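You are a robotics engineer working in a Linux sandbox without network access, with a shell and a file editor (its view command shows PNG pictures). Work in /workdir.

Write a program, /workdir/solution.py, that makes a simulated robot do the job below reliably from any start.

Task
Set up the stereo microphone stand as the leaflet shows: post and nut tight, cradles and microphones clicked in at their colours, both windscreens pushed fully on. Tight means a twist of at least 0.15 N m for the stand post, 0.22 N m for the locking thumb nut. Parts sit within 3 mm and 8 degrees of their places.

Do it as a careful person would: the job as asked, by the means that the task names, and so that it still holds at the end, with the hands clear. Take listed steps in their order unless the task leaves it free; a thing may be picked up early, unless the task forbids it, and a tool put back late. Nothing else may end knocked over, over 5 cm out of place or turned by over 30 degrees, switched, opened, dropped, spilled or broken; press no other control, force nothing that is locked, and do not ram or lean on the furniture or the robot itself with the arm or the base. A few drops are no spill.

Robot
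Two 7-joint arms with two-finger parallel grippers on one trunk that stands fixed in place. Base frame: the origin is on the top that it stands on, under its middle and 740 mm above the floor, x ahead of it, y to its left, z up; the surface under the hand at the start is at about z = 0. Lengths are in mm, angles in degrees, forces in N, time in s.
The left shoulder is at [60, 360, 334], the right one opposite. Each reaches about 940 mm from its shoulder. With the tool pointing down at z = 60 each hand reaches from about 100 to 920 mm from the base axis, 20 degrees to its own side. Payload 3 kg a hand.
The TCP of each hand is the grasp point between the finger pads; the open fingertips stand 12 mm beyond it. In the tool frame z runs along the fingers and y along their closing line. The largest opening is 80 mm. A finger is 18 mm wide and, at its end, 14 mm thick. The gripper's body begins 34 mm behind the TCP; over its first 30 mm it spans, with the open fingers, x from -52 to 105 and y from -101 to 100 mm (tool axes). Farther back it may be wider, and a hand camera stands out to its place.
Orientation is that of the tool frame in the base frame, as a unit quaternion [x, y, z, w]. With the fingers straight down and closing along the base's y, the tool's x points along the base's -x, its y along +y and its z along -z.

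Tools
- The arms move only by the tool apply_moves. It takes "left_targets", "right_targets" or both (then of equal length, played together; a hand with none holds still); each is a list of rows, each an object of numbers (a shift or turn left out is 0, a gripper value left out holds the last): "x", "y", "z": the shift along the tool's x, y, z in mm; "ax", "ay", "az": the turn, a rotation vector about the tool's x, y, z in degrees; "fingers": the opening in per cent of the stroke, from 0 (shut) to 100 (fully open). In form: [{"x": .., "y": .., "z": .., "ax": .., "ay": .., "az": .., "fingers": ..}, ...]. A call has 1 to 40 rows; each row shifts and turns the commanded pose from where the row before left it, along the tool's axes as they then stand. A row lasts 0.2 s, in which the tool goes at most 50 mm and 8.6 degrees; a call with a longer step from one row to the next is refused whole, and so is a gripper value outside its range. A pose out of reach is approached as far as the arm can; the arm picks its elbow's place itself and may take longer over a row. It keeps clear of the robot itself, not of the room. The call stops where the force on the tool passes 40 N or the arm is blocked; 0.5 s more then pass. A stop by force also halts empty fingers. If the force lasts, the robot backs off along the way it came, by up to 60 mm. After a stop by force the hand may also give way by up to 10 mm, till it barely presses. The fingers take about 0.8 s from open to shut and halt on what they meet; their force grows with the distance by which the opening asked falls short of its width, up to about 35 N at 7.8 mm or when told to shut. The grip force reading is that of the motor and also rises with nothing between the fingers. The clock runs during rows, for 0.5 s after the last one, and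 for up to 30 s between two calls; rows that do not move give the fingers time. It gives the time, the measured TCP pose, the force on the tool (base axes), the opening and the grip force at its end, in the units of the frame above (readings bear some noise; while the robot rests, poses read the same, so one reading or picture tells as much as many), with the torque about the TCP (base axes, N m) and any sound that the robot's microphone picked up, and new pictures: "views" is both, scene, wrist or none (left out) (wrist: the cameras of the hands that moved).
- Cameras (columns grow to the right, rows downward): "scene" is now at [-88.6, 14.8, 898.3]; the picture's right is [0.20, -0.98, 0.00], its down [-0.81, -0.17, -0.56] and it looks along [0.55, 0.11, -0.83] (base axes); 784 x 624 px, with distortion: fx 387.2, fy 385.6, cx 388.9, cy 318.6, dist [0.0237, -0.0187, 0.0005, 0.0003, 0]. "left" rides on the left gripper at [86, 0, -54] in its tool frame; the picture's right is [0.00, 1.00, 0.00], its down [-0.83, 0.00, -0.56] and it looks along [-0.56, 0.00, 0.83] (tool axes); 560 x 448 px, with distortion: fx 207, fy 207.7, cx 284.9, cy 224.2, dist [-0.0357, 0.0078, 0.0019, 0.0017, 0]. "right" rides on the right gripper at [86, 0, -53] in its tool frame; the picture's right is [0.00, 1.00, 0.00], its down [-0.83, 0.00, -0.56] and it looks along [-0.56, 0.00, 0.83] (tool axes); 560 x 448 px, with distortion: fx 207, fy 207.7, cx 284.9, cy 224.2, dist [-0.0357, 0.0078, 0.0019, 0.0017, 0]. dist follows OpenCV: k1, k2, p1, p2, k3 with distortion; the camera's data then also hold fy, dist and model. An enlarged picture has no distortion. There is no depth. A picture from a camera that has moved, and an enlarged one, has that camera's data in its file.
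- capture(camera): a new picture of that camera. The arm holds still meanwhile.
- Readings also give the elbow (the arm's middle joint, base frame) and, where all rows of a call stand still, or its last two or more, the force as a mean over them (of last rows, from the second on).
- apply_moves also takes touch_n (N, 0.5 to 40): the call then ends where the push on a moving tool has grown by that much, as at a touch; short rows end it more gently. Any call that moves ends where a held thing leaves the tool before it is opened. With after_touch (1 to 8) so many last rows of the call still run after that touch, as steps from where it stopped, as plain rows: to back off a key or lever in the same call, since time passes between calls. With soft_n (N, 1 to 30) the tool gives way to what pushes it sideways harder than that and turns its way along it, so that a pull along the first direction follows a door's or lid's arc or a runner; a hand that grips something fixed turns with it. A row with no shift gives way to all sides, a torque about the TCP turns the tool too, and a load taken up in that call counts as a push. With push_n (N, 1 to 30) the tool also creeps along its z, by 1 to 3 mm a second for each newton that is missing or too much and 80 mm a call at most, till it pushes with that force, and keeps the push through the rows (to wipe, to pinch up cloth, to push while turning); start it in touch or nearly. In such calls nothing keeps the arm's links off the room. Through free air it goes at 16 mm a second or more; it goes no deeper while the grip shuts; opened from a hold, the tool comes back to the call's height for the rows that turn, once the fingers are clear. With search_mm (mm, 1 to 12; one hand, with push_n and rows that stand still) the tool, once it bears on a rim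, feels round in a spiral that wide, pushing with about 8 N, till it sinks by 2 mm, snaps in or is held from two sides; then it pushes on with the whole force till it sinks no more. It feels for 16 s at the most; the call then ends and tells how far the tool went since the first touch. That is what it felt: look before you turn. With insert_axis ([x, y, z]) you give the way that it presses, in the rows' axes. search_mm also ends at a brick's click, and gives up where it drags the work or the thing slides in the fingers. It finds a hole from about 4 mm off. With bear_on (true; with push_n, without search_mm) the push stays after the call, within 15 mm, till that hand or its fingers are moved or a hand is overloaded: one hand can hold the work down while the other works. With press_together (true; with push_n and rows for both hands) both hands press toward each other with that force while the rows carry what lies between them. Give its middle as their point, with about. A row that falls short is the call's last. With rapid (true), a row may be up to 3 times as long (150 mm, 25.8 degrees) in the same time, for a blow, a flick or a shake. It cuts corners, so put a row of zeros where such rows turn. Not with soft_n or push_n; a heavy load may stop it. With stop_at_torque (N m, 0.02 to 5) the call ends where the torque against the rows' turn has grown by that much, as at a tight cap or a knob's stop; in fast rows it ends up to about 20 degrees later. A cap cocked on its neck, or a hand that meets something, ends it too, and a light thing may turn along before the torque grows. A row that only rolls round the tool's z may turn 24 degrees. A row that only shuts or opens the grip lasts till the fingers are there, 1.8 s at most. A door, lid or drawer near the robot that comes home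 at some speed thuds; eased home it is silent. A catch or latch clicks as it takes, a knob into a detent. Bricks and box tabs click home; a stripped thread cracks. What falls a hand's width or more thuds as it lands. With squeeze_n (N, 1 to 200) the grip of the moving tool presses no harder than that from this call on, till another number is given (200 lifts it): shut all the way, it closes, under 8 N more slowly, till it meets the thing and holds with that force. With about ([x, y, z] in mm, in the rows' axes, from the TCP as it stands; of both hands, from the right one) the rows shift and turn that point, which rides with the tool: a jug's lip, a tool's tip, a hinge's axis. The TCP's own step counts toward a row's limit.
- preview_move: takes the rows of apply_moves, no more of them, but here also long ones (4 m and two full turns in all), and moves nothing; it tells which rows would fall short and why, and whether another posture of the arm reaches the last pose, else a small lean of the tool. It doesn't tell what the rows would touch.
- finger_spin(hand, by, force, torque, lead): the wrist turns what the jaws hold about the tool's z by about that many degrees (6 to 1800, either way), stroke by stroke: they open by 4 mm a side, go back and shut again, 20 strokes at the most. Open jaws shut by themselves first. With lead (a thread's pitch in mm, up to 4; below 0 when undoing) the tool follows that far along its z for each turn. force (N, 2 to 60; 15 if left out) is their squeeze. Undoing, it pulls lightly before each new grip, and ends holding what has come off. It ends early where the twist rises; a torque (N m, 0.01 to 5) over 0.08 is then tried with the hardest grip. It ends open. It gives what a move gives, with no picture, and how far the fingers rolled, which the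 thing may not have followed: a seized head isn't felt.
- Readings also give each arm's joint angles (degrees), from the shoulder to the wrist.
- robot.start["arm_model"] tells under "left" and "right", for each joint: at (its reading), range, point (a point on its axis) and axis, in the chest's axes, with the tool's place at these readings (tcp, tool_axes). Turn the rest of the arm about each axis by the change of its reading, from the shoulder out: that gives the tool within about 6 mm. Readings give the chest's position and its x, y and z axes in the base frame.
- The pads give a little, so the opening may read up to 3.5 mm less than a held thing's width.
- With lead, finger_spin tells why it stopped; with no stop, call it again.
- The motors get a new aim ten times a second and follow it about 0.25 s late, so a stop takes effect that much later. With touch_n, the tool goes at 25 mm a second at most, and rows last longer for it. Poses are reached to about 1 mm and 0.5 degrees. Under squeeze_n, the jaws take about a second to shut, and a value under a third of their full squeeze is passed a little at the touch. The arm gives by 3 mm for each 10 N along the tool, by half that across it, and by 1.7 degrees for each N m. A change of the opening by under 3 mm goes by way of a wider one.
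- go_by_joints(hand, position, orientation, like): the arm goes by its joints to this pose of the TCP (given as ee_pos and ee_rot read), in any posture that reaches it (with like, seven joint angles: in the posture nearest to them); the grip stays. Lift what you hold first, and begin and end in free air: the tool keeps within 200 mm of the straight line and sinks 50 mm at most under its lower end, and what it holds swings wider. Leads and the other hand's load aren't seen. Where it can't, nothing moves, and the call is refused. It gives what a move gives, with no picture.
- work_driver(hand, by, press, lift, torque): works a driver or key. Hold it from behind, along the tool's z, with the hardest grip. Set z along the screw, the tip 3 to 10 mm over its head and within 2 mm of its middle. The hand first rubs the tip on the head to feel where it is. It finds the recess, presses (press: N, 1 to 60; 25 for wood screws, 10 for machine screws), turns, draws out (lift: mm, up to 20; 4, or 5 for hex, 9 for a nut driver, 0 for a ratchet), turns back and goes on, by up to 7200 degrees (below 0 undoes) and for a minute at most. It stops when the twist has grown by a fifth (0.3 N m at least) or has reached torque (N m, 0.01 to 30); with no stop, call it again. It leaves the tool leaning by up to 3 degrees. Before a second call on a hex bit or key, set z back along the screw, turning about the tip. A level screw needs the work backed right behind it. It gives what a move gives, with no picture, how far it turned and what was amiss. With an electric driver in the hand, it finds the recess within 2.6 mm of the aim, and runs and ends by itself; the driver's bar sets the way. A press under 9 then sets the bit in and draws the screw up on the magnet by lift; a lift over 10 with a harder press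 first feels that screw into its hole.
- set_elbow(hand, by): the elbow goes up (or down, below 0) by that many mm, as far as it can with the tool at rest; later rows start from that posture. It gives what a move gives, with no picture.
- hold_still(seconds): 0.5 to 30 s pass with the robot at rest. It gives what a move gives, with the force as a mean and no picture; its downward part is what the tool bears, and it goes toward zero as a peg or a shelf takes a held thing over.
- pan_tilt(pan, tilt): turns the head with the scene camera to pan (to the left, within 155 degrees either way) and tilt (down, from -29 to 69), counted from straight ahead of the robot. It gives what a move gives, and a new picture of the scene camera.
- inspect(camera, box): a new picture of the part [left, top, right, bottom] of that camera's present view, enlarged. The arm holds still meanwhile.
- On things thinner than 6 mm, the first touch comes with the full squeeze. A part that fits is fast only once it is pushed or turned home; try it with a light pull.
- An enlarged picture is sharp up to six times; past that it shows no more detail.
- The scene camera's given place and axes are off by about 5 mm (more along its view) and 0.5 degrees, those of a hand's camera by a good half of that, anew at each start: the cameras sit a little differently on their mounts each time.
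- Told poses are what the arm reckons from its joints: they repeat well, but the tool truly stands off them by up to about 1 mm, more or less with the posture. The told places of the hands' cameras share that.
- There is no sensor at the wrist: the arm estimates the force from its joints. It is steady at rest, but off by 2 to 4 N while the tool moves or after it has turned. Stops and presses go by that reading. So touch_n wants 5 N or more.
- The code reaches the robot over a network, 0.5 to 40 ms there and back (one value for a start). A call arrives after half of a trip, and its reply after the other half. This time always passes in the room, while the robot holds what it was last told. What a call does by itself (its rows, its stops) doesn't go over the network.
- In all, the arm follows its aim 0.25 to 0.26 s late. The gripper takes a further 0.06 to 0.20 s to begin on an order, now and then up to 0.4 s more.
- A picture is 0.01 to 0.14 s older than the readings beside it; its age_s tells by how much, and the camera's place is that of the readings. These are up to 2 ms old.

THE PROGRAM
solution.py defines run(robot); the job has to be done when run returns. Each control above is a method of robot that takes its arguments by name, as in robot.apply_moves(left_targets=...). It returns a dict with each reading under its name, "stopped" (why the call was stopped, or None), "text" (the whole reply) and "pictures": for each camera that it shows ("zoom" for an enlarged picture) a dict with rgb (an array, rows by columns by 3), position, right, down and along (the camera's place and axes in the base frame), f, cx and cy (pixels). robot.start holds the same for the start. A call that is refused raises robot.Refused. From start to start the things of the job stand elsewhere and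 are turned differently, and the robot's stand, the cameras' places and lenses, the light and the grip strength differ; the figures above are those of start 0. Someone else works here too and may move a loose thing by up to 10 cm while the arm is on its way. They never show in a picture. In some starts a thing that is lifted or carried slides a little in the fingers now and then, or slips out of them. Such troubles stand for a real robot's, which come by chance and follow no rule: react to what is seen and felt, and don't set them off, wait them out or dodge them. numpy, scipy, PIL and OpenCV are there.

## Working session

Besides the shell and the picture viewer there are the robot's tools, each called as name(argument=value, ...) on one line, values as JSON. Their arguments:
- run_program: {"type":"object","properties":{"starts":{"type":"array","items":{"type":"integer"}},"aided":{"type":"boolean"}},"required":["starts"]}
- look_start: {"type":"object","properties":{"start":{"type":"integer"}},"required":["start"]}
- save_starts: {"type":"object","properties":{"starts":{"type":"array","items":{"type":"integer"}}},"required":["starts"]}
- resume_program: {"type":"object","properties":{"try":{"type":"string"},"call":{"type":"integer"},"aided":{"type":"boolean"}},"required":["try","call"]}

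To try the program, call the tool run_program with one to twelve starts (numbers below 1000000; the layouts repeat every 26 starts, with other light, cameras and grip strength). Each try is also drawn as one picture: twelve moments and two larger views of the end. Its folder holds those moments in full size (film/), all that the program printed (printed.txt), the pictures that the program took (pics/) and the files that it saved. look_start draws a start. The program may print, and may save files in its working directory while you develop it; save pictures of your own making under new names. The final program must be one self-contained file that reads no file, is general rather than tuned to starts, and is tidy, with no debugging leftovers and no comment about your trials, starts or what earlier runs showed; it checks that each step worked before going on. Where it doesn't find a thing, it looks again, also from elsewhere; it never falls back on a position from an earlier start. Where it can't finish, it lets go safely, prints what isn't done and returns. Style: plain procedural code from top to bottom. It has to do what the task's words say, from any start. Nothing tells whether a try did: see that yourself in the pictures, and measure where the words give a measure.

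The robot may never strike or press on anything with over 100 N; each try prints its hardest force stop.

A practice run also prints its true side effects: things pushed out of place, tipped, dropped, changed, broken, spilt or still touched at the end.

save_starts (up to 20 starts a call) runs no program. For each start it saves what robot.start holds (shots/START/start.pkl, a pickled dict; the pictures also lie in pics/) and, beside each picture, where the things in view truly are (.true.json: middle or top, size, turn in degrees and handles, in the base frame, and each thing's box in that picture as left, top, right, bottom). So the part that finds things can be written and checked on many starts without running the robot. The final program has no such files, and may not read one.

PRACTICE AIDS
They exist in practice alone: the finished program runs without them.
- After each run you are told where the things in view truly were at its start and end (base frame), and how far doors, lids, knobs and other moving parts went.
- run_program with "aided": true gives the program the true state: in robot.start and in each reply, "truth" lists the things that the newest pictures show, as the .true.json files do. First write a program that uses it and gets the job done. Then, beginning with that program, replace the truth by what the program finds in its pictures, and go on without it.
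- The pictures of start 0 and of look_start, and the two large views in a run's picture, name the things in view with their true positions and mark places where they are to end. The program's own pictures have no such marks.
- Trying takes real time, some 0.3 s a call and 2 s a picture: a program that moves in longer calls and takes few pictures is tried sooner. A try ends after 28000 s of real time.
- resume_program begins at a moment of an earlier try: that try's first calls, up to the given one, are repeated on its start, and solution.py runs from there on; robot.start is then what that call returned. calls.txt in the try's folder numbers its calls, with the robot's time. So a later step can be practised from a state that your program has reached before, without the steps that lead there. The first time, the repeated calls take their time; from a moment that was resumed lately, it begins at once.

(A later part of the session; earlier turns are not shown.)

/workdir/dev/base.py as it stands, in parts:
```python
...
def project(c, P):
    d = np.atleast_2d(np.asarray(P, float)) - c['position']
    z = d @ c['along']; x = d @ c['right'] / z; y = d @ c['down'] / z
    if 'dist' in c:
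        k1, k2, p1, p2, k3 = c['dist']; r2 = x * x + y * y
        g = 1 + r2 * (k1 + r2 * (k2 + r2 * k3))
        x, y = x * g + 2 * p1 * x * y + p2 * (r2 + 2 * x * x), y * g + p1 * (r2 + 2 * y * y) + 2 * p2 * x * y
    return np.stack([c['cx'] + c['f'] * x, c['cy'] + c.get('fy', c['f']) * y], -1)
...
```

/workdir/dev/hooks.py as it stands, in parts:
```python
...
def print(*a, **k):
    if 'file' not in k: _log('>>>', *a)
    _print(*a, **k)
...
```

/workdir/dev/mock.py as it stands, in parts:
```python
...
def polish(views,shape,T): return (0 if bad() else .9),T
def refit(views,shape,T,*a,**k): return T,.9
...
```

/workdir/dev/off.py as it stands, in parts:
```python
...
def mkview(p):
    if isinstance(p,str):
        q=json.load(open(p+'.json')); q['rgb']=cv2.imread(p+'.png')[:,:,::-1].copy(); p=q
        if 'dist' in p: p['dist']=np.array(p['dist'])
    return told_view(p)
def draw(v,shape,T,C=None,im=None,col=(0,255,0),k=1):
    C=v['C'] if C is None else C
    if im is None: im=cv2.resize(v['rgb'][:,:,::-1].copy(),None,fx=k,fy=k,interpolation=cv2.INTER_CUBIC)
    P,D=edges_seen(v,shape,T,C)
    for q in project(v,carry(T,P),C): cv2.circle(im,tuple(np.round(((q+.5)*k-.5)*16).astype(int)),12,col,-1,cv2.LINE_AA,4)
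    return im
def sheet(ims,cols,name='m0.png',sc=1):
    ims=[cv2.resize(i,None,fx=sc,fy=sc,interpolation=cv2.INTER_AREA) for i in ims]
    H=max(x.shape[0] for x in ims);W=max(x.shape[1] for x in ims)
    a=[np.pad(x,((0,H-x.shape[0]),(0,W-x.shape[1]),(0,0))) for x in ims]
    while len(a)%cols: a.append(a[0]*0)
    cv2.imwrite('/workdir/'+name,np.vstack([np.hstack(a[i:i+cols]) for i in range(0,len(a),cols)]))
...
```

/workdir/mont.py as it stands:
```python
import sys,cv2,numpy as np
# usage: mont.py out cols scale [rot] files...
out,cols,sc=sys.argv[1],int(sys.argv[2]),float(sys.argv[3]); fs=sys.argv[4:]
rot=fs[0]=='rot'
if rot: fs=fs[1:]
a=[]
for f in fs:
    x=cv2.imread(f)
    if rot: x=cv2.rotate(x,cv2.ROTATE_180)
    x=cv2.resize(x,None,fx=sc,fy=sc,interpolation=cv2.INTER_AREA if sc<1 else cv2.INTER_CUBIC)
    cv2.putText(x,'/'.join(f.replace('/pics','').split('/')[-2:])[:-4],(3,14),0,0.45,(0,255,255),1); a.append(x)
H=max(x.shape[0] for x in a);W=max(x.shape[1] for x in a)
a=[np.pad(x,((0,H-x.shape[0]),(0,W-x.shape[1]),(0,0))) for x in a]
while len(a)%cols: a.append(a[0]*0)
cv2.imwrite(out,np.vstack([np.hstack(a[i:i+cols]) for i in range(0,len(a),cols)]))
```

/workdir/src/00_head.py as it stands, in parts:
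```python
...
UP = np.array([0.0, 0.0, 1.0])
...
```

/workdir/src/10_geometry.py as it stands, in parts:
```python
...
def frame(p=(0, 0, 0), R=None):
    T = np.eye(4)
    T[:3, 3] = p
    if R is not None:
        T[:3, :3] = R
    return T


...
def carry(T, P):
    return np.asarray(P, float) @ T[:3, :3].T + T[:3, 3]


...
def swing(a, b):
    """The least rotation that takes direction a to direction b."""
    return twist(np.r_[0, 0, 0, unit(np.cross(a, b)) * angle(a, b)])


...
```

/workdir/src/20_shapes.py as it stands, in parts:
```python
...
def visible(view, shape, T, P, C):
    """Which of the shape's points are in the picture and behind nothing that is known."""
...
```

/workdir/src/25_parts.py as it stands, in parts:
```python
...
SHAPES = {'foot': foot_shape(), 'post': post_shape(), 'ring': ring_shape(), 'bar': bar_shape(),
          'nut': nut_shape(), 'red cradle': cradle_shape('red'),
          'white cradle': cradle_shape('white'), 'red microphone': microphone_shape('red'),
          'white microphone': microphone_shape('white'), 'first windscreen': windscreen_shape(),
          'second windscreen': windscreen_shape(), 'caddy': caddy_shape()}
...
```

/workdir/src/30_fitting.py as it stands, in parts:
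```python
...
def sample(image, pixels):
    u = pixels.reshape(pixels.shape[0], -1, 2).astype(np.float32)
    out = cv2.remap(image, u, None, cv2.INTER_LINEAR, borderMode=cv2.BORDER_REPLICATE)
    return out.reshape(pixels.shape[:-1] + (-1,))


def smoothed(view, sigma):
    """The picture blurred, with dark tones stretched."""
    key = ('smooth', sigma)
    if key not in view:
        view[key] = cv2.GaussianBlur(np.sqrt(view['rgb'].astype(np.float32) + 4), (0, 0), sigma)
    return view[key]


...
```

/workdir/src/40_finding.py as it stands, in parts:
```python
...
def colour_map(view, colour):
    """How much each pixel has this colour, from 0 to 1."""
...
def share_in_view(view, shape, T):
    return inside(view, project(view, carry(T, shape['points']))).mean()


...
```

run_program(starts=[53,54,55,56,57,58,59,60], aided=true)

```text
start 53: the program ran to its end; ended at 1347 s after 630 calls; force stops 0; side effects: none; picture: runs/028_start53/film.png
truly, at the start (base frame, mm): microphone stand foot middle [484.0, 40.0, 30.0], turned 11.0 degrees; damping ring middle [577.0, 193.0, 14.0], turned -135.0 degrees; stereo bar middle [460.0, 286.0, 31.0], turned 90.0 degrees; foam windscreen middle [476.0, -231.0, 32.0], turned 90.0 degrees; foam windscreen middle [476.0, -171.0, 32.0], turned 90.0 degrees; stand post middle [455.0, -104.0, 71.0], turned 90.0 degrees; locking thumb nut middle [711.0, 201.0, 17.0], turned 5.0 degrees; microphone cradle middle [552.0, 262.0, 28.0], turned -67.0 degrees; white banded microphone middle [665.0, -151.0, 24.0], turned -19.0 degrees; microphone cradle middle [640.0, 245.0, 28.0], turned 125.0 degrees; red banded microphone middle [664.0, -295.0, 22.0], turned 9.0 degrees; microphone caddy middle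 [545.0, -164.0, 19.0], turned 90.0 degrees; green patch plug middle [421.0, -371.0, 7.0], turned 71.0 degrees; green patch plug middle [421.0, -419.0, 7.0], turned -71.0 degrees; microphone stand leaflet middle [275.0, 83.0, 133.0], turned 89.0 degrees; bar rest middle [460.0, 286.0, 15.0], turned 90.0 degrees
truly, at the end (base frame, mm): microphone stand foot middle [483.0, 39.0, 30.0], turned 12.0 degrees; damping ring middle [483.0, 40.0, 134.0], turned -69.0 degrees; stereo bar middle [483.0, 39.0, 148.0], turned -25.0 degrees; foam windscreen middle [478.0, -230.0, 32.0], turned 90.0 degrees; foam windscreen middle [478.0, -170.0, 32.0], turned 90.0 degrees; stand post middle [483.0, 39.0, 96.0], turned -30.0 degrees; locking thumb nut middle [483.0, 39.0, 154.0], turned -43.0 degrees; microphone cradle middle [415.0, 71.0, 166.0], turned 155.0 degrees; white banded microphone middle [414.0, 69.0, 179.0], turned -24.0 degrees; microphone cradle middle [551.0, 8.0, 166.0], turned -25.0 degrees; red banded microphone middle [550.0, 6.0, 180.0], turned -25.0 degrees; green patch plug middle [421.0, -419.0, 7.0], turned -71.0 degrees; green patch plug middle [421.0, -371.0, 7.0], turned 71.0 degrees; bar rest middle [460.0, 286.0, 15.0], turned 90.0 degrees; green synthesiser lead middle [312.0, -395.0, 3.0]; microphone caddy middle [547.0, -164.0, 19.0], turned 90.0 degrees
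The post is on.
The ring is on.
The bar is on.
The nut is on.
The red cradle is on.
The white cradle is on.
Setback: the red microphone is not where it was.
Setback: the white microphone is not where it was.
The red microphone is on.
Setback: the white microphone is not where it was.
Setback: the white microphone is not where it was.
Setback: the white microphone is not where it was.
Setback: the white microphone is not where it was.
Setback: the white microphone is not where it was.
Not done: white microphone, first windscreen, second windscreen.
calls 630 clock 1347.2 real 3317 cpu 669

start 54: the program ran to its end; ended at 1403 s after 884 calls; force stops 0; side effects: none; picture: runs/028_start54/film.png
truly, at the start (base frame, mm): microphone stand foot middle [444.0, 69.0, 30.0], turned 68.0 degrees; damping ring middle [481.0, 438.0, 14.0], turned 92.0 degrees; stereo bar middle [398.0, 300.0, 31.0], turned 90.0 degrees; foam windscreen middle [414.0, -217.0, 32.0], turned 90.0 degrees; foam windscreen middle [414.0, -157.0, 32.0], turned 90.0 degrees; stand post middle [393.0, -90.0, 71.0], turned 90.0 degrees; locking thumb nut middle [578.0, 226.0, 17.0], turned -87.0 degrees; microphone cradle middle [499.0, 347.0, 28.0], turned -142.0 degrees; white banded microphone middle [540.0, -154.0, 31.0], turned 90.0 degrees; microphone cradle middle [488.0, 275.0, 28.0], turned 90.0 degrees; red banded microphone middle [536.0, -294.0, 19.0], turned 78.0 degrees; microphone caddy middle [483.0, -150.0, 19.0], turned 90.0 degrees; bar rest middle [398.0, 300.0, 15.0], turned 90.0 degrees; microphone project board middle [503.0, 70.0, 5.0], turned 90.0 degrees; green patch plug middle [371.0, -371.0, 7.0], turned 71.0 degrees
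truly, at the end (base frame, mm): microphone stand foot middle [444.0, 67.0, 30.0], turned 67.0 degrees; damping ring middle [443.0, 68.0, 134.0], turned 126.0 degrees; stereo bar middle [445.0, 67.0, 148.0], turned -37.0 degrees; foam windscreen middle [472.0, -22.0, 179.0], turned -37.0 degrees; foam windscreen middle [351.0, 68.0, 179.0], turned -37.0 degrees; stand post middle [444.0, 67.0, 96.0], turned 90.0 degrees; locking thumb nut middle [444.0, 67.0, 154.0], turned -132.0 degrees; microphone cradle middle [385.0, 112.0, 166.0], turned -37.0 degrees; white banded microphone middle [383.0, 111.0, 180.0], turned -38.0 degrees; microphone cradle middle [505.0, 23.0, 166.0], turned -37.0 degrees; red banded microphone middle [504.0, 21.0, 180.0], turned -37.0 degrees; green patch plug middle [371.0, -419.0, 7.0], turned -71.0 degrees; green patch plug middle [371.0, -371.0, 7.0], turned 71.0 degrees; bar rest middle [398.0, 300.0, 15.0], turned 90.0 degrees; green synthesiser lead middle [262.0, -395.0, 3.0]; microphone caddy middle [483.0, -150.0, 19.0], turned 90.0 degrees
The post is on.
Setback: the ring has moved.
The ring is on.
The bar is on.
The nut is on.
The red cradle is on.
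The white cradle is on.
The red microphone is on.
The white microphone is on.
Setback: the first windscreen sits 6.1 mm off its place.
Setback: the second windscreen sits 8.3 mm off its place.
The first windscreen is on.
Setback: the second windscreen sits 6.5 mm off its place.
The second windscreen is on.
The stand is set up.
calls 884 clock 1403.4 real 3381 cpu 227

start 55: the program ran to its end; ended at 1525 s after 949 calls; force stops 0; side effects: none; picture: runs/028_start55/film.png
truly, at the start (base frame, mm): microphone stand foot middle [441.0, 13.0, 30.0], turned 118.0 degrees; damping ring middle [500.0, 170.0, 14.0], turned 50.0 degrees; stereo bar middle [402.0, 246.0, 31.0], turned 90.0 degrees; foam windscreen middle [421.0, -271.0, 32.0], turned 91.0 degrees; foam windscreen middle [421.0, -211.0, 32.0], turned 91.0 degrees; stand post middle [399.0, -144.0, 71.0], turned 90.0 degrees; locking thumb nut middle [618.0, 226.0, 17.0], turned 67.0 degrees; microphone cradle middle [473.0, 267.0, 28.0], turned 24.0 degrees; white banded microphone middle [547.0, -207.0, 31.0], turned 90.0 degrees; microphone cradle middle [492.0, 221.0, 28.0], turned 90.0 degrees; red banded microphone middle [619.0, -335.0, 19.0], turned 161.0 degrees; microphone caddy middle [490.0, -204.0, 19.0], turned 90.0 degrees; bar rest middle [402.0, 246.0, 15.0], turned 90.0 degrees; green patch plug middle [371.0, -421.0, 7.0], turned 71.0 degrees; microphone project board middle [509.0, 16.0, 5.0], turned 90.0 degrees; green patch plug middle [371.0, -469.0, 7.0], turned -71.0 degrees
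truly, at the end (base frame, mm): microphone stand foot middle [442.0, 12.0, 30.0], turned 118.0 degrees; damping ring middle [443.0, 12.0, 134.0], turned 68.0 degrees; stereo bar middle [443.0, 12.0, 148.0], turned -26.0 degrees; foam windscreen middle [485.0, -71.0, 179.0], turned -27.0 degrees; foam windscreen middle [349.0, -11.0, 179.0], turned -26.0 degrees; stand post middle [442.0, 12.0, 96.0], turned 110.0 degrees; locking thumb nut middle [442.0, 12.0, 154.0], turned 20.0 degrees; microphone cradle middle [376.0, 45.0, 166.0], turned -26.0 degrees; white banded microphone middle [375.0, 43.0, 180.0], turned -26.0 degrees; microphone cradle middle [510.0, -21.0, 166.0], turned -27.0 degrees; red banded microphone middle [509.0, -23.0, 180.0], turned -27.0 degrees; green patch plug middle [371.0, -421.0, 7.0], turned 71.0 degrees; green patch plug middle [371.0, -469.0, 7.0], turned -71.0 degrees; bar rest middle [402.0, 246.0, 15.0], turned 90.0 degrees; green synthesiser lead middle [262.0, -445.0, 3.0]; microphone caddy middle [490.0, -205.0, 19.0], turned 91.0 degrees
The post is on.
The ring is on.
The bar is on.
The nut is on.
The red cradle is on.
The white cradle is on.
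Setback: the red microphone cannot be put on as it is held.
The white microphone is on.
The red microphone is on.
Setback: the first windscreen sits 9.2 mm off its place.
Setback: the second windscreen is not where it was.
Setback: the first windscreen sits 4.5 mm off its place.
Setback: the second windscreen is not where it was.
The first windscreen is on.
Setback: the second windscreen is not where it was.
Setback: the second windscreen sits 12.6 mm off its place.
Setback: the second windscreen sits 9.8 mm off its place.
Setback: the second windscreen sits 6.6 mm off its place.
Not done: second windscreen.
calls 949 clock 1524.9 real 3403 cpu 280

start 56: the program ran to its end; ended at 2464 s after 1697 calls; force stops 0; side effects: none; picture: runs/028_start56/film.png
truly, at the start (base frame, mm): microphone stand foot middle [502.0, 67.0, 30.0], turned -110.0 degrees; damping ring middle [603.0, 333.0, 14.0], turned -61.0 degrees; stereo bar middle [400.0, 282.0, 31.0], turned 90.0 degrees; foam windscreen middle [415.0, -235.0, 32.0], turned 90.0 degrees; foam windscreen middle [415.0, -175.0, 32.0], turned 90.0 degrees; stand post middle [394.0, -108.0, 71.0], turned 90.0 degrees; locking thumb nut middle [575.0, 274.0, 17.0], turned -45.0 degrees; microphone cradle middle [467.0, 321.0, 28.0], turned 179.0 degrees; white banded microphone middle [530.0, -163.0, 24.0], turned 39.0 degrees; microphone cradle middle [467.0, 253.0, 28.0], turned 164.0 degrees; red banded microphone middle [565.0, -340.0, 19.0], turned -27.0 degrees; microphone caddy middle [484.0, -168.0, 19.0], turned 90.0 degrees; bar rest middle [400.0, 282.0, 15.0], turned 90.0 degrees; microphone project board middle [504.0, 52.0, 5.0], turned 90.0 degrees; microphone stand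 leaflet middle [229.0, 110.0, 133.0], turned 90.0 degrees; green patch plug middle [371.0, -371.0, 7.0], turned 71.0 degrees
truly, at the end (base frame, mm): microphone stand foot middle [501.0, 62.0, 30.0], turned -113.0 degrees; damping ring middle [500.0, 63.0, 134.0], turned -94.0 degrees; stereo bar middle [501.0, 63.0, 148.0], turned -31.0 degrees; foam windscreen middle [414.0, -236.0, 32.0], turned 90.0 degrees; foam windscreen middle [414.0, -176.0, 32.0], turned 90.0 degrees; stand post middle [501.0, 62.0, 96.0], turned 109.0 degrees; locking thumb nut middle [501.0, 62.0, 154.0], turned -82.0 degrees; microphone cradle middle [437.0, 101.0, 166.0], turned -31.0 degrees; white banded microphone middle [435.0, 98.0, 179.0], turned -31.0 degrees; microphone cradle middle [565.0, 24.0, 167.0], turned 148.0 degrees; red banded microphone middle [564.0, 235.0, 19.0], turned -119.0 degrees; green patch plug middle [371.0, -419.0, 7.0], turned -71.0 degrees; green patch plug middle [371.0, -371.0, 7.0], turned 71.0 degrees; bar rest middle [399.0, 282.0, 15.0], turned 90.0 degrees; green synthesiser lead middle [262.0, -395.0, 3.0]; microphone caddy middle [483.0, -169.0, 19.0], turned 90.0 degrees
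The post is on.
The ring is on.
The bar is on.
The nut is on.
The red cradle is on.
The white cradle is on.
Setback: the red microphone cannot be put on as it is held.
The white microphone is on.
Setback: the red microphone does not click in.
Setback: the fingers met nothing to press on.
Setback: the red microphone does not click in.
Setback: the fingers met nothing to press on.
Setback: the fingers met nothing to press on.
Setback: the fingers met nothing to press on.
Setback: the fingers met nothing to press on.
Setback: the fingers met nothing to press on.
Setback: the fingers met nothing to press on.
Not done: red cradle, red microphone, first windscreen, second windscreen.
calls 1697 clock 2464.0 real 4955 cpu 211

start 57: the program ran to its end; ended at 1008 s after 591 calls; force stops 0; side effects: none; picture: runs/028_start57/film.png
truly, at the start (base frame, mm): microphone stand foot middle [455.0, 4.0, 30.0], turned -97.0 degrees; damping ring middle [465.0, 301.0, 14.0], turned -75.0 degrees; stereo bar middle [398.0, 200.0, 31.0], turned 90.0 degrees; foam windscreen middle [414.0, -317.0, 32.0], turned 90.0 degrees; foam windscreen middle [414.0, -257.0, 32.0], turned 90.0 degrees; stand post middle [393.0, -190.0, 71.0], turned 90.0 degrees; locking thumb nut middle [542.0, 212.0, 17.0], turned -149.0 degrees; microphone cradle middle [519.0, 325.0, 28.0], turned 15.0 degrees; white banded microphone middle [540.0, -254.0, 31.0], turned 90.0 degrees; microphone cradle middle [478.0, 164.0, 28.0], turned -10.0 degrees; red banded microphone middle [547.0, -358.0, 23.0], turned -4.0 degrees; microphone caddy middle [483.0, -250.0, 19.0], turned 90.0 degrees; green patch plug middle [371.0, -471.0, 7.0], turned 71.0 degrees; bar rest middle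 [398.0, 200.0, 15.0], turned 90.0 degrees; green patch plug middle [371.0, -519.0, 7.0], turned -71.0 degrees; microphone project board middle [503.0, -30.0, 5.0], turned 90.0 degrees
truly, at the end (base frame, mm): microphone stand foot middle [455.0, 4.0, 30.0], turned -98.0 degrees; damping ring middle [456.0, 4.0, 134.0], turned -144.0 degrees; stereo bar middle [456.0, 4.0, 148.0], turned -24.0 degrees; foam windscreen middle [502.0, -78.0, 179.0], turned -24.0 degrees; foam windscreen middle [364.0, -17.0, 179.0], turned -24.0 degrees; stand post middle [455.0, 4.0, 96.0], turned 96.0 degrees; locking thumb nut middle [455.0, 4.0, 154.0], turned -106.0 degrees; microphone cradle middle [387.0, 35.0, 166.0], turned -25.0 degrees; white banded microphone middle [386.0, 33.0, 180.0], turned -24.0 degrees; microphone cradle middle [525.0, -26.0, 166.0], turned -24.0 degrees; red banded microphone middle [524.0, -28.0, 180.0], turned -24.0 degrees; green patch plug middle [371.0, -471.0, 7.0], turned 71.0 degrees; green patch plug middle [371.0, -519.0, 7.0], turned -71.0 degrees; microphone caddy middle [483.0, -250.0, 19.0], turned 90.0 degrees; green synthesiser lead middle [262.0, -495.0, 3.0]; bar rest middle [398.0, 200.0, 15.0], turned 90.0 degrees
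The post is on.
The ring is on.
The bar is on.
The nut is on.
The red cradle is on.
The white cradle is on.
The red microphone is on.
The white microphone is on.
The first windscreen is on.
The second windscreen is on.
The stand is set up.
calls 591 clock 1008.2 real 2570 cpu 155

start 58: the program ran to its end; ended at 813 s after 439 calls; force stops 1, the hardest at 41 N; side effects: none; picture: runs/028_start58/film.png
truly, at the start (base frame, mm): microphone stand foot middle [468.0, -30.0, 30.0], turned 90.0 degrees; damping ring middle [556.0, 267.0, 14.0], turned -27.0 degrees; stereo bar middle [398.0, 200.0, 31.0], turned 90.0 degrees; foam windscreen middle [414.0, -317.0, 32.0], turned 90.0 degrees; foam windscreen middle [414.0, -257.0, 32.0], turned 90.0 degrees; stand post middle [393.0, -190.0, 71.0], turned 90.0 degrees; locking thumb nut middle [511.0, 101.0, 17.0], turned -31.0 degrees; microphone cradle middle [469.0, 258.0, 28.0], turned 110.0 degrees; white banded microphone middle [599.0, -236.0, 24.0], turned -103.0 degrees; microphone cradle middle [452.0, 92.0, 28.0], turned 43.0 degrees; red banded microphone middle [566.0, -372.0, 19.0], turned 93.0 degrees; microphone project board middle [503.0, -30.0, 5.0], turned 90.0 degrees; microphone caddy middle [483.0, -250.0, 19.0], turned 90.0 degrees; bar rest middle [398.0, 200.0, 15.0], turned 90.0 degrees; green patch plug middle [371.0, -471.0, 7.0], turned 71.0 degrees; green patch plug middle [371.0, -519.0, 7.0], turned -71.0 degrees
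truly, at the end (base frame, mm): microphone stand foot middle [467.0, -30.0, 30.0], turned 91.0 degrees; stereo bar middle [468.0, -30.0, 148.0], turned -26.0 degrees; foam windscreen middle [414.0, -317.0, 32.0], turned 90.0 degrees; foam windscreen middle [414.0, -257.0, 32.0], turned 90.0 degrees; stand post middle [467.0, -30.0, 96.0], turned 99.0 degrees; locking thumb nut middle [467.0, -30.0, 154.0], turned -123.0 degrees; microphone cradle middle [400.0, 2.0, 166.0], turned -25.0 degrees; white banded microphone middle [399.0, 0.0, 180.0], turned -25.0 degrees; microphone cradle middle [535.0, -62.0, 166.0], turned -27.0 degrees; red banded microphone middle [566.0, -372.0, 19.0], turned 93.0 degrees; green patch plug middle [371.0, -471.0, 7.0], turned 71.0 degrees; green patch plug middle [371.0, -519.0, 7.0], turned -71.0 degrees; microphone caddy middle [483.0, -250.0, 19.0], turned 90.0 degrees; green synthesiser lead middle [262.0, -495.0, 3.0]; bar rest middle [398.0, 200.0, 15.0], turned 90.0 degrees
The post is on.
The ring is on.
The bar is on.
The nut is on.
The red cradle is on.
The white cradle is on.
Setback: the right arm stopped: stopped in row 11 (right hand): the force on the tool changed by as much as was asked; the commanded pose now lies on the row's line, as far along as the tool got.
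The white microphone is on.
Setback: the right arm stopped: stopped in row 11 (right hand): the force on the tool changed by as much as was asked; the commanded pose now lies on the row's line, as far along as the tool got.
Setback: the right arm stopped: stopped in row 11 (right hand): the force on the tool changed by as much as was asked; the commanded pose now lies on the row's line, as far along as the tool got.
Setback: the right arm stopped: stopped in row 11 (right hand): the force on the tool changed by as much as was asked; the commanded pose now lies on the row's line, as far along as the tool got.
Setback: the right arm stopped: stopped in row 3 (right hand): the force on the tool passed its limit at 41 N (the readings are from after the stop); the commanded pose is now the measured one.
Setback: the right arm stopped: stopped in row 11 (right hand): the force on the tool changed by as much as was asked; the commanded pose now lies on the row's line, as far along as the tool got.
Not done: red microphone, first windscreen, second windscreen.
calls 439 clock 812.8 real 2056 cpu 148

start 59: the program ran to its end; ended at 1840 s after 1248 calls; force stops 3, the hardest at 45 N; side effects: none; picture: runs/028_start59/film.png
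truly, at the start (base frame, mm): microphone stand foot middle [517.0, 67.0, 30.0], turned 86.0 degrees; damping ring middle [378.0, 164.0, 14.0], turned -91.0 degrees; stereo bar middle [406.0, 314.0, 31.0], turned 90.0 degrees; foam windscreen middle [426.0, -203.0, 32.0], turned 91.0 degrees; foam windscreen middle [425.0, -143.0, 32.0], turned 91.0 degrees; stand post middle [404.0, -76.0, 71.0], turned 90.0 degrees; locking thumb nut middle [546.0, 309.0, 17.0], turned 90.0 degrees; microphone cradle middle [488.0, 401.0, 28.0], turned -109.0 degrees; white banded microphone middle [583.0, -105.0, 24.0], turned -56.0 degrees; microphone cradle middle [529.0, 219.0, 28.0], turned 156.0 degrees; red banded microphone middle [570.0, -241.0, 23.0], turned 37.0 degrees; microphone caddy middle [494.0, -135.0, 19.0], turned 90.0 degrees; green patch plug middle [371.0, -371.0, 7.0], turned 71.0 degrees; bar rest middle [406.0, 314.0, 15.0], turned 90.0 degrees; green patch plug middle [371.0, -419.0, 7.0], turned -71.0 degrees; microphone project board middle [513.0, 85.0, 5.0], turned 90.0 degrees
truly, at the end (base frame, mm): microphone stand foot middle [514.0, 64.0, 30.0], turned 86.0 degrees; damping ring middle [514.0, 64.0, 134.0], turned 35.0 degrees; stereo bar middle [514.0, 64.0, 148.0], turned -25.0 degrees; foam windscreen middle [421.0, -205.0, 32.0], turned 90.0 degrees; foam windscreen middle [421.0, -145.0, 32.0], turned 90.0 degrees; stand post middle [514.0, 64.0, 96.0], turned 84.0 degrees; locking thumb nut middle [514.0, 64.0, 154.0], turned 103.0 degrees; microphone cradle middle [446.0, 95.0, 166.0], turned -25.0 degrees; white banded microphone middle [445.0, 93.0, 180.0], turned -24.0 degrees; microphone cradle middle [582.0, 33.0, 166.0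], turned 156.0 degrees; red banded microphone middle [582.0, 30.0, 179.0], turned -24.0 degrees; green patch plug middle [371.0, -419.0, 7.0], turned -71.0 degrees; green patch plug middle [371.0, -371.0, 7.0], turned 71.0 degrees; bar rest middle [406.0, 314.0, 15.0], turned 91.0 degrees; green synthesiser lead middle [262.0, -395.0, 3.0]; microphone caddy middle [490.0, -138.0, 19.0], turned 90.0 degrees
The post is on.
The ring is on.
The bar is on.
The nut is on.
The red cradle is on.
The white cradle is on.
Setback: the right arm stopped: stopped in row 2 (right hand): the force on the tool passed its limit at 40 N (the readings are from after the stop); the commanded pose is now the measured one.
Setback: the right arm stopped: stopped in row 2 (right hand): the force on the tool passed its limit at 41 N (the readings are from after the stop); the commanded pose is now the measured one.
Setback: the fingers met nothing to press on.
Setback: the right arm stopped: stopped in row 2 (right hand): the force on the tool passed its limit at 45 N (the readings are from after the stop); the commanded pose is now the measured one.
Setback: the red microphone sits 4.3 mm off its place.
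The white microphone is on.
Setback: the red microphone does not click in.
Setback: the fingers met nothing to press on.
Setback: the fingers met nothing to press on.
Not done: red microphone, first windscreen, second windscreen.
calls 1248 clock 1840.2 real 4106 cpu 187

start 60: the program ran to its end; ended at 1218 s after 764 calls; force stops 1, the hardest at 42 N; side effects: none; picture: runs/028_start60/film.png
truly, at the start (base frame, mm): microphone stand foot middle [468.0, 70.0, 30.0], turned 90.0 degrees; damping ring middle [533.0, 205.0, 14.0], turned -123.0 degrees; stereo bar middle [398.0, 300.0, 31.0], turned 90.0 degrees; foam windscreen middle [414.0, -217.0, 32.0], turned 90.0 degrees; foam windscreen middle [414.0, -157.0, 32.0], turned 90.0 degrees; stand post middle [393.0, -90.0, 71.0], turned 90.0 degrees; locking thumb nut middle [585.0, 294.0, 17.0], turned 81.0 degrees; microphone cradle middle [474.0, 382.0, 28.0], turned 54.0 degrees; white banded microphone middle [599.0, -113.0, 24.0], turned -111.0 degrees; microphone cradle middle [505.0, 268.0, 28.0], turned 111.0 degrees; red banded microphone middle [565.0, -247.0, 24.0], turned -131.0 degrees; bar rest middle [398.0, 300.0, 15.0], turned 90.0 degrees; microphone caddy middle [483.0, -150.0, 19.0], turned 90.0 degrees; microphone project board middle [503.0, 70.0, 5.0], turned 90.0 degrees; microphone stand leaflet middle [224.0, 79.0, 133.0], turned 89.0 degrees; green patch plug middle [371.0, -371.0, 7.0], turned 71.0 degrees
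truly, at the end (base frame, mm): microphone stand foot middle [466.0, 69.0, 30.0], turned 92.0 degrees; damping ring middle [467.0, 69.0, 134.0], turned -108.0 degrees; stereo bar middle [467.0, 69.0, 148.0], turned -32.0 degrees; foam windscreen middle [501.0, -19.0, 179.0], turned -32.0 degrees; foam windscreen middle [374.0, 61.0, 179.0], turned -32.0 degrees; stand post middle [466.0, 69.0, 96.0], turned 94.0 degrees; locking thumb nut middle [466.0, 69.0, 154.0], turned 43.0 degrees; microphone cradle middle [404.0, 109.0, 166.0], turned -32.0 degrees; white banded microphone middle [402.0, 107.0, 180.0], turned -32.0 degrees; microphone cradle middle [530.0, 29.0, 166.0], turned -32.0 degrees; red banded microphone middle [529.0, 27.0, 180.0], turned -32.0 degrees; green patch plug middle [371.0, -419.0, 7.0], turned -71.0 degrees; green patch plug middle [371.0, -371.0, 7.0], turned 71.0 degrees; bar rest middle [398.0, 300.0, 15.0], turned 90.0 degrees; green synthesiser lead middle [262.0, -395.0, 3.0]; microphone caddy middle [483.0, -151.0, 19.0], turned 90.0 degrees
The post is on.
The ring is on.
The bar is on.
The nut is on.
The red cradle is on.
The white cradle is on.
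Setback: the right arm stopped: stopped in row 2 (right hand): the force on the tool passed its limit at 42 N (the readings are from after the stop); the commanded pose is now the measured one.
The white microphone is on.
The red microphone is on.
Setback: the first windscreen sits 8.3 mm off its place.
Setback: the second windscreen sits 10.5 mm off its place.
Setback: the first windscreen sits 4.2 mm off its place.
The second windscreen is on.
The first windscreen is on.
The stand is set up.
calls 764 clock 1218.0 real 2848 cpu 155
```

```bash
cd /workdir; sed -n '/===== red microphone/,$p' runs/028_start53/log.txt | grep -v "close .*cradle\|close bar" | cut -c1-190 | head -60
```

```text
[279 619s] ===== red microphone real 1837
[284 623s]   TRUE crad[415,71,166]/155/0
[285 623s]   afresh red microphone None [0.18, 0.0, 0.0, 0.0, 0.0] 8.9s
[307 657s]   afresh red microphone [616.7  -7.7  18.6] z[ 0.9  -0.43  0.  ] xb155.0 [0.99, 0.59, 0.31, 0.26, 0.0] 20.6s
[310 684s]   near red microphone 0.00 [616.8  -8.3  22.1] z[ 0.72 -0.69  0.02] xb136.5 moved [-0.2 -1.2  3.5]
[310 684s] >>> Setback: the red microphone is not where it was.
[314 692s] ===== white microphone real 1989
[318 692s]   TRUE 
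[319 692s]   afresh red microphone None [0.18, 0.07, 0.0, 0.0, 0.0] 9.0s
[321 705s]   near white microphone 0.73 [ 665.7 -148.3   22.9] z[-0.32 -0.95 -0.01] xb-108.0 moved [-3.8  0.   4. ]
[321 705s]   plan white microphone right 4.4 [ 675.  -120.8   26.2] z[ 0.    0.01 -1.  ] xb-108.6 (40, 20) 0.3s
[323 708s]   plan white microphone right 4.5 [ 675.2 -121.    26.4] z[ 0.01  0.02 -1.  ] xb-108.7 (40, 20) 0.3s
[331 717s]   closed 19.0 [-0.42 -0.35 -0.46  0.21  0.03  0.31] [-1.3, -0.4, 2.3]
[338 724s]   close white microphone 1 0.93 [390.1  83.8 217.6] z[-0.41 -0.91  0.03] xb79.0 d [-0.9 -0.5 -0.3  0.   1.5 -0.6] 0.1s
[345 732s]   feed 15 0.5 -> 1.0 [426.3  97.2 182.6] z[ 0.02  0.02 -1.  ] xb-115.0 [-0.6, -0.2, -1.1]
[351 737s]   close white microphone 2 0.82 [414.   71.  179.1] z[-0.41 -0.91  0.  ] xb88.3 d [-1.  -0.2 -1.4 -0.2  0.1  0. ] 0.4s
[351 737s]   CONFIRM white microphone [-0.29  0.48  0.56]
[366 756s]   lean 6 [ 0.66  0.41 -0.44] [-0.1, -0.2, 7.0]
[387 781s]   lean 11 [ 1.26  0.61 -0.34] [-1.3, -0.3, 11.5]
[391 785s]   near white microphone 0.51 [416.5  71.7 179. ] z[-0.37 -0.93  0.01] xb77.1 moved [ 2.6  0.6 -0.1]
[391 785s] >>> Setback: the white microphone is not where it was.
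[394 789s] ===== red microphone real 2180
[398 789s]   TRUE wind[478,-230,32]/90/90 wind[478,-170,32]/90/90 micr[414,70,179]/-25/11 cadd[547,-164,19]/90/0
[399 789s]   afresh red microphone None [0.17, 0.14, 0.0, 0.0, 0.0] 9.7s
[421 823s]   afresh red microphone [ 667.5 -291.7   15.8] z[ 0.22 -0.97 -0.03] xb-77.2 [0.76, 0.29, 0.0, 0.0, 0.0] 21.1s
[421 823s]   afresh white microphone None [0.46, 0.2, 0.0, 0.0, 0.0] 22.3s
[423 856s]   near red microphone 0.86 [ 664.8 -292.1   21. ] z[ 0.24 -0.97 -0.06] xb-77.3 moved [-2.7 -0.4  5.1]
[423 856s]   plan red microphone right 4.9 [ 657.9 -264.1   25.6] z[-0.01  0.05 -1.  ] xb-76.1 (40, 20) 0.3s
[425 860s]   plan red microphone right 5.0 [ 657.8 -264.4   26.5] z[-0.02  0.07 -1.  ] xb-75.9 (40, 20) 0.4s
[433 870s]   closed 19.0 [ 0.09 -0.37 -0.32  0.13  0.08  0.02] [0.1, -0.7, 0.0]
[440 877s]   close red microphone 1 0.91 [525.7  19.1 218.6] z[-0.42 -0.91  0.01] xb46.2 d [ 1.  -0.7 -0.6  0.   0.8  0.1] 0.1s
[447 885s]   feed 15 0.5 -> 1.4 [563.4  35.6 182.5] z[ 0.01  0.01 -1.  ] xb-114.6 [-0.3, 0.5, -0.8]
[453 891s]   close red microphone 2 0.83 [552.    9.1 179.2] z[-0.42 -0.91  0.01] xb69.6 d [ 0.1  0.2 -1.9 -0.4  0.2  0.1] 0.5s
[453 891s]   CONFIRM red microphone [ 0.07 -0.55 -1.4 ]
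[463 904s]   ! apply_moves ['heard: snap']
[465 907s]   lean 6 [ 0.12  0.17 -0.23] [-2.0, -1.1, 5.8]
[467 909s] >>> The red microphone is on.
[467 909s] ===== white microphone real 2416
[472 912s]   TRUE micr[550,6,180]/-25/57
[473 912s]   afresh white microphone None [0.42, 0.3, 0.15, 0.0, 0.0] 21.4s
[495 957s]   afresh white microphone [611.5  -4.9  18.6] z[-0.91  0.42  0.  ] xb-24.8 [0.87, 0.69, 0.45, 0.42, 0.41] 48.2s
[497 990s]   near white microphone 0.00 [611.1  -5.5  18.9] z[-0.74  0.68  0.  ] xb-42.6 moved [-0.  -0.2  0.2]
[497 990s] >>> Setback: the white microphone is not where it was.
[500 996s] ===== white microphone real 2585
[504 996s]   TRUE 
[505 996s]   afresh white microphone None [0.4, 0.3, 0.0, 0.0, 0.0] 24.9s
[527 1044s]   afresh white microphone [558.1  40.   18.9] z[0.41 0.91 0.  ] xb-114.8 [0.97, 0.87, 0.45, 0.42, 0.42] 55.8s
[529 1077s]   near white microphone 0.00 [557.   40.2  18.6] z[ 0.64  0.77 -0.  ] xb49.7 moved [-0.6 -0.1 -0.3]
[529 1077s] >>> Setback: the white microphone is not where it was.
[532 1082s] ===== white microphone real 2760
[536 1082s]   TRUE 
[537 1082s]   afresh white microphone None [0.47, 0.29, 0.07, 0.0, 0.0] 24.9s
[559 1130s]   afresh white microphone [557.9  39.2  18.8] z[ 0.41  0.91 -0.  ] xb66.1 [0.9, 0.42, 0.41, 0.4, 0.36] 49.5s
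[561 1163s]   near white microphone 0.00 [557.9  38.5  19.7] z[0.66 0.75 0.  ] xb-132.0 moved [ 0.5 -1.   0.9]
[561 1163s] >>> Setback: the white microphone is not where it was.
[564 1168s] ===== white microphone real 2944
[568 1168s]   TRUE 
[569 1168s]   afresh white microphone None [0.48, 0.3, 0.12, 0.02, 0.0] 24.6s
[591 1216s]   afresh white microphone [558.2  39.5  18.9] z[0.41 0.91 0.  ] xb-115.0 [0.9, 0.42, 0.4, 0.36, 0.35] 52.6s
[593 1249s]   near white microphone 0.00 [557.9  40.4  18.9] z[ 0.67  0.75 -0.  ] xb49.1 moved [0.2 0.6 0. ]
```

```bash
cd /workdir; ls runs/028_start53/pics | sed -n 1,6p; ls runs/028_start53/pics | wc -l; grep -n "" runs/028_start53/calls.txt | sed -n 280,286p | cut -c1-150; ls runs/028_start53/pics | grep -i "^28[0-9]\|^028[0-9]"; du -sh runs
```

```text
000_left.json
000_left.png
000_right.json
000_right.png
000_scene.json
000_scene.png
462
280:280 623.2 s apply_moves
281:281 623.2 s inspect
282:282 623.3 s inspect
283:283 623.3 s inspect
284:284 623.3 s capture
285:285 623.5 s inspect
286:286 634.7 s apply_moves
285_zoom.json
285_zoom.png
287_zoom.json
287_zoom.png
288_zoom.json
288_zoom.png
2.7G	runs
```

```bash
cd /workdir; ls runs/028_start53/pics | grep png | tr '\n' ' ' | sed 's/_zoom.png//g' | cut -c1-1200; python3 mont.py m0.png 2 1 runs/028_start53/fit_0423_near_red_microphone.jpg runs/028_start53/fit_0391_near_white_microphone.jpg
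```

```text
000_left.png 000_right.png 000_scene.png 003_scene.png 004 006 007 008 009_scene.png 012 013 014 016 019 021 026 027 028 031 033 036 042_scene.png 043 044 045 046 047_scene.png 048 051 054 062 065 066 077_right.png 080_right.png 083 085 088 089 090 091_scene.png 092 094 097 105 107 108 125 127 129 130 131 132_scene.png 133 135 137 146 148 149 162 164 167 168 169 170_scene.png 171 173 175 188 190 191 200_left.png 202_left.png 204_left.png 207 209 213 214 215 216_scene.png 217 219 221 231 233 234 250 252 269 270 271 272_scene.png 273 275 277 285 287 288 301 303 305 306 307 308_scene.png 309 311 313 315 317 319 322 324 326 328 330 335 341 342 343 344_scene.png 345 347 349 361 363 364 376 378 419 423 424 425 426_scene.png 427 429 431 433 435 437 440 442 444 446 448 452 454 466 468 469 480 482 499 500 501 502_scene.png 503 505 507 509 511 513 516 518 520 522 524 528 532 533 534 535_scene.png 536 538 540 542 544 546 549 551 553 555 557 561 565 566 567 568_scene.png 569 571 573 575 577 579 582 584 586 588 590 594 598 599 600 601_scene.png 602 604 606 608 610 612 615 617 619 621 623 627 631 632 633 634_scene.png 635 637 639 641 643 645 648 650 652 654 656 660 
```

View /workdir/m0.png

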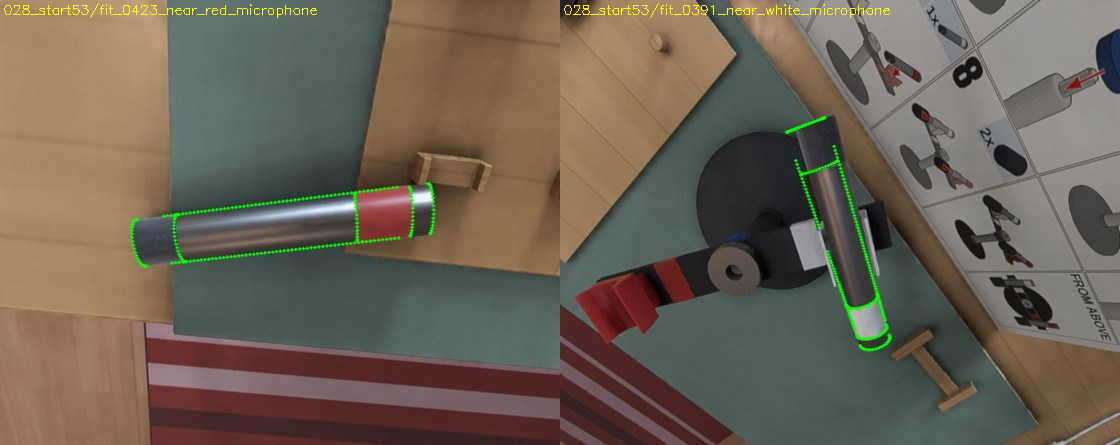

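```bash
cd /workdir; cat > dev/jl.py <<'EOF'
exec(open('/workdir/dev/off.py').read())
def load_job(run,n=None):
    fs=sorted(glob.glob(f'/workdir/runs/{run}/job_*.pkl')); f=fs[-1] if n is None else max(f for f in fs if int(f[-8:-4])<=n)
    s=pickle.load(open(f,'rb')); s['robot']=SimpleNamespace(start=dict(arm_model=s.pop('arm_model')))
    return SimpleNamespace(**s)
def jview(job,run,n,cam):
    v=mkview(f'/workdir/runs/{run}/pics/{n:03d}_zoom'); v['C']=frame(job.offset[cam])@v['C']@job.fix[cam]; v['board tone']=job.tone[cam]
    v['screens']=[(SHAPES[k],inv(job.place[k])) for k in job.stand]; return v
EOF
cat > /tmp/a.py <<'EOF'
exec(open('dev/jl.py').read())
job=load_job('028_start53',279); v=jview(job,'028_start53',307,'scene'); S=SHAPES['red microphone']
T=frame((664.8,-292.1,21))@swing(UP,(0.24,-.97,-.06))
print(polish([v],S,T)[0], refit([v],S,T,(5,5,.2,.3,.3,5),(3,2,1.5,1,.7))[1], share_in_view(v,S,T))
for c,P in S['skin']:
    P=P[visible(v,S,T,P,v['C'])]; px=project(v,carry(T,P)); print(c,sample(colour_map(v,c),px[None])[0,:,0].round(1)); print(np.log(sample(smoothed(v,1.4),px[None])[0]**2/v['board tone']*[.86,1,.93]).T.round(2))
c=project(v,T[:3,3]).astype(int)*3
sheet([v['rgb'][:,:,::-1],draw(v,S,T,k=3)[c[1]-250:c[1]+250,c[0]-300:c[0]+300]],2)
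EOF
python3 /tmp/a.py
```

```text
0.76943195 0.9240568 0.8
red [0.1 0.9 1.  1.  1.  1.  1.  0.4 1.  1.  1.  1.  1.  1. ]
[[ 0.13  0.27  0.5   0.56  0.59  0.55  0.3   0.15  0.28  0.49  0.56  0.59  0.51  0.24]
 [-0.2  -0.33 -0.33 -0.26 -0.21 -0.27 -0.39 -0.22 -0.34 -0.36 -0.28 -0.23 -0.29 -0.4 ]
 [-0.28 -0.4  -0.37 -0.27 -0.18 -0.29 -0.5  -0.29 -0.41 -0.39 -0.27 -0.22 -0.31 -0.53]]
dark [0.1 0.4 1.  0.3]
[[ 0.07 -0.06 -0.28 -0.06]
 [-0.01 -0.11 -0.26 -0.2 ]
 [-0.11 -0.12 -0.2  -0.37]]
```

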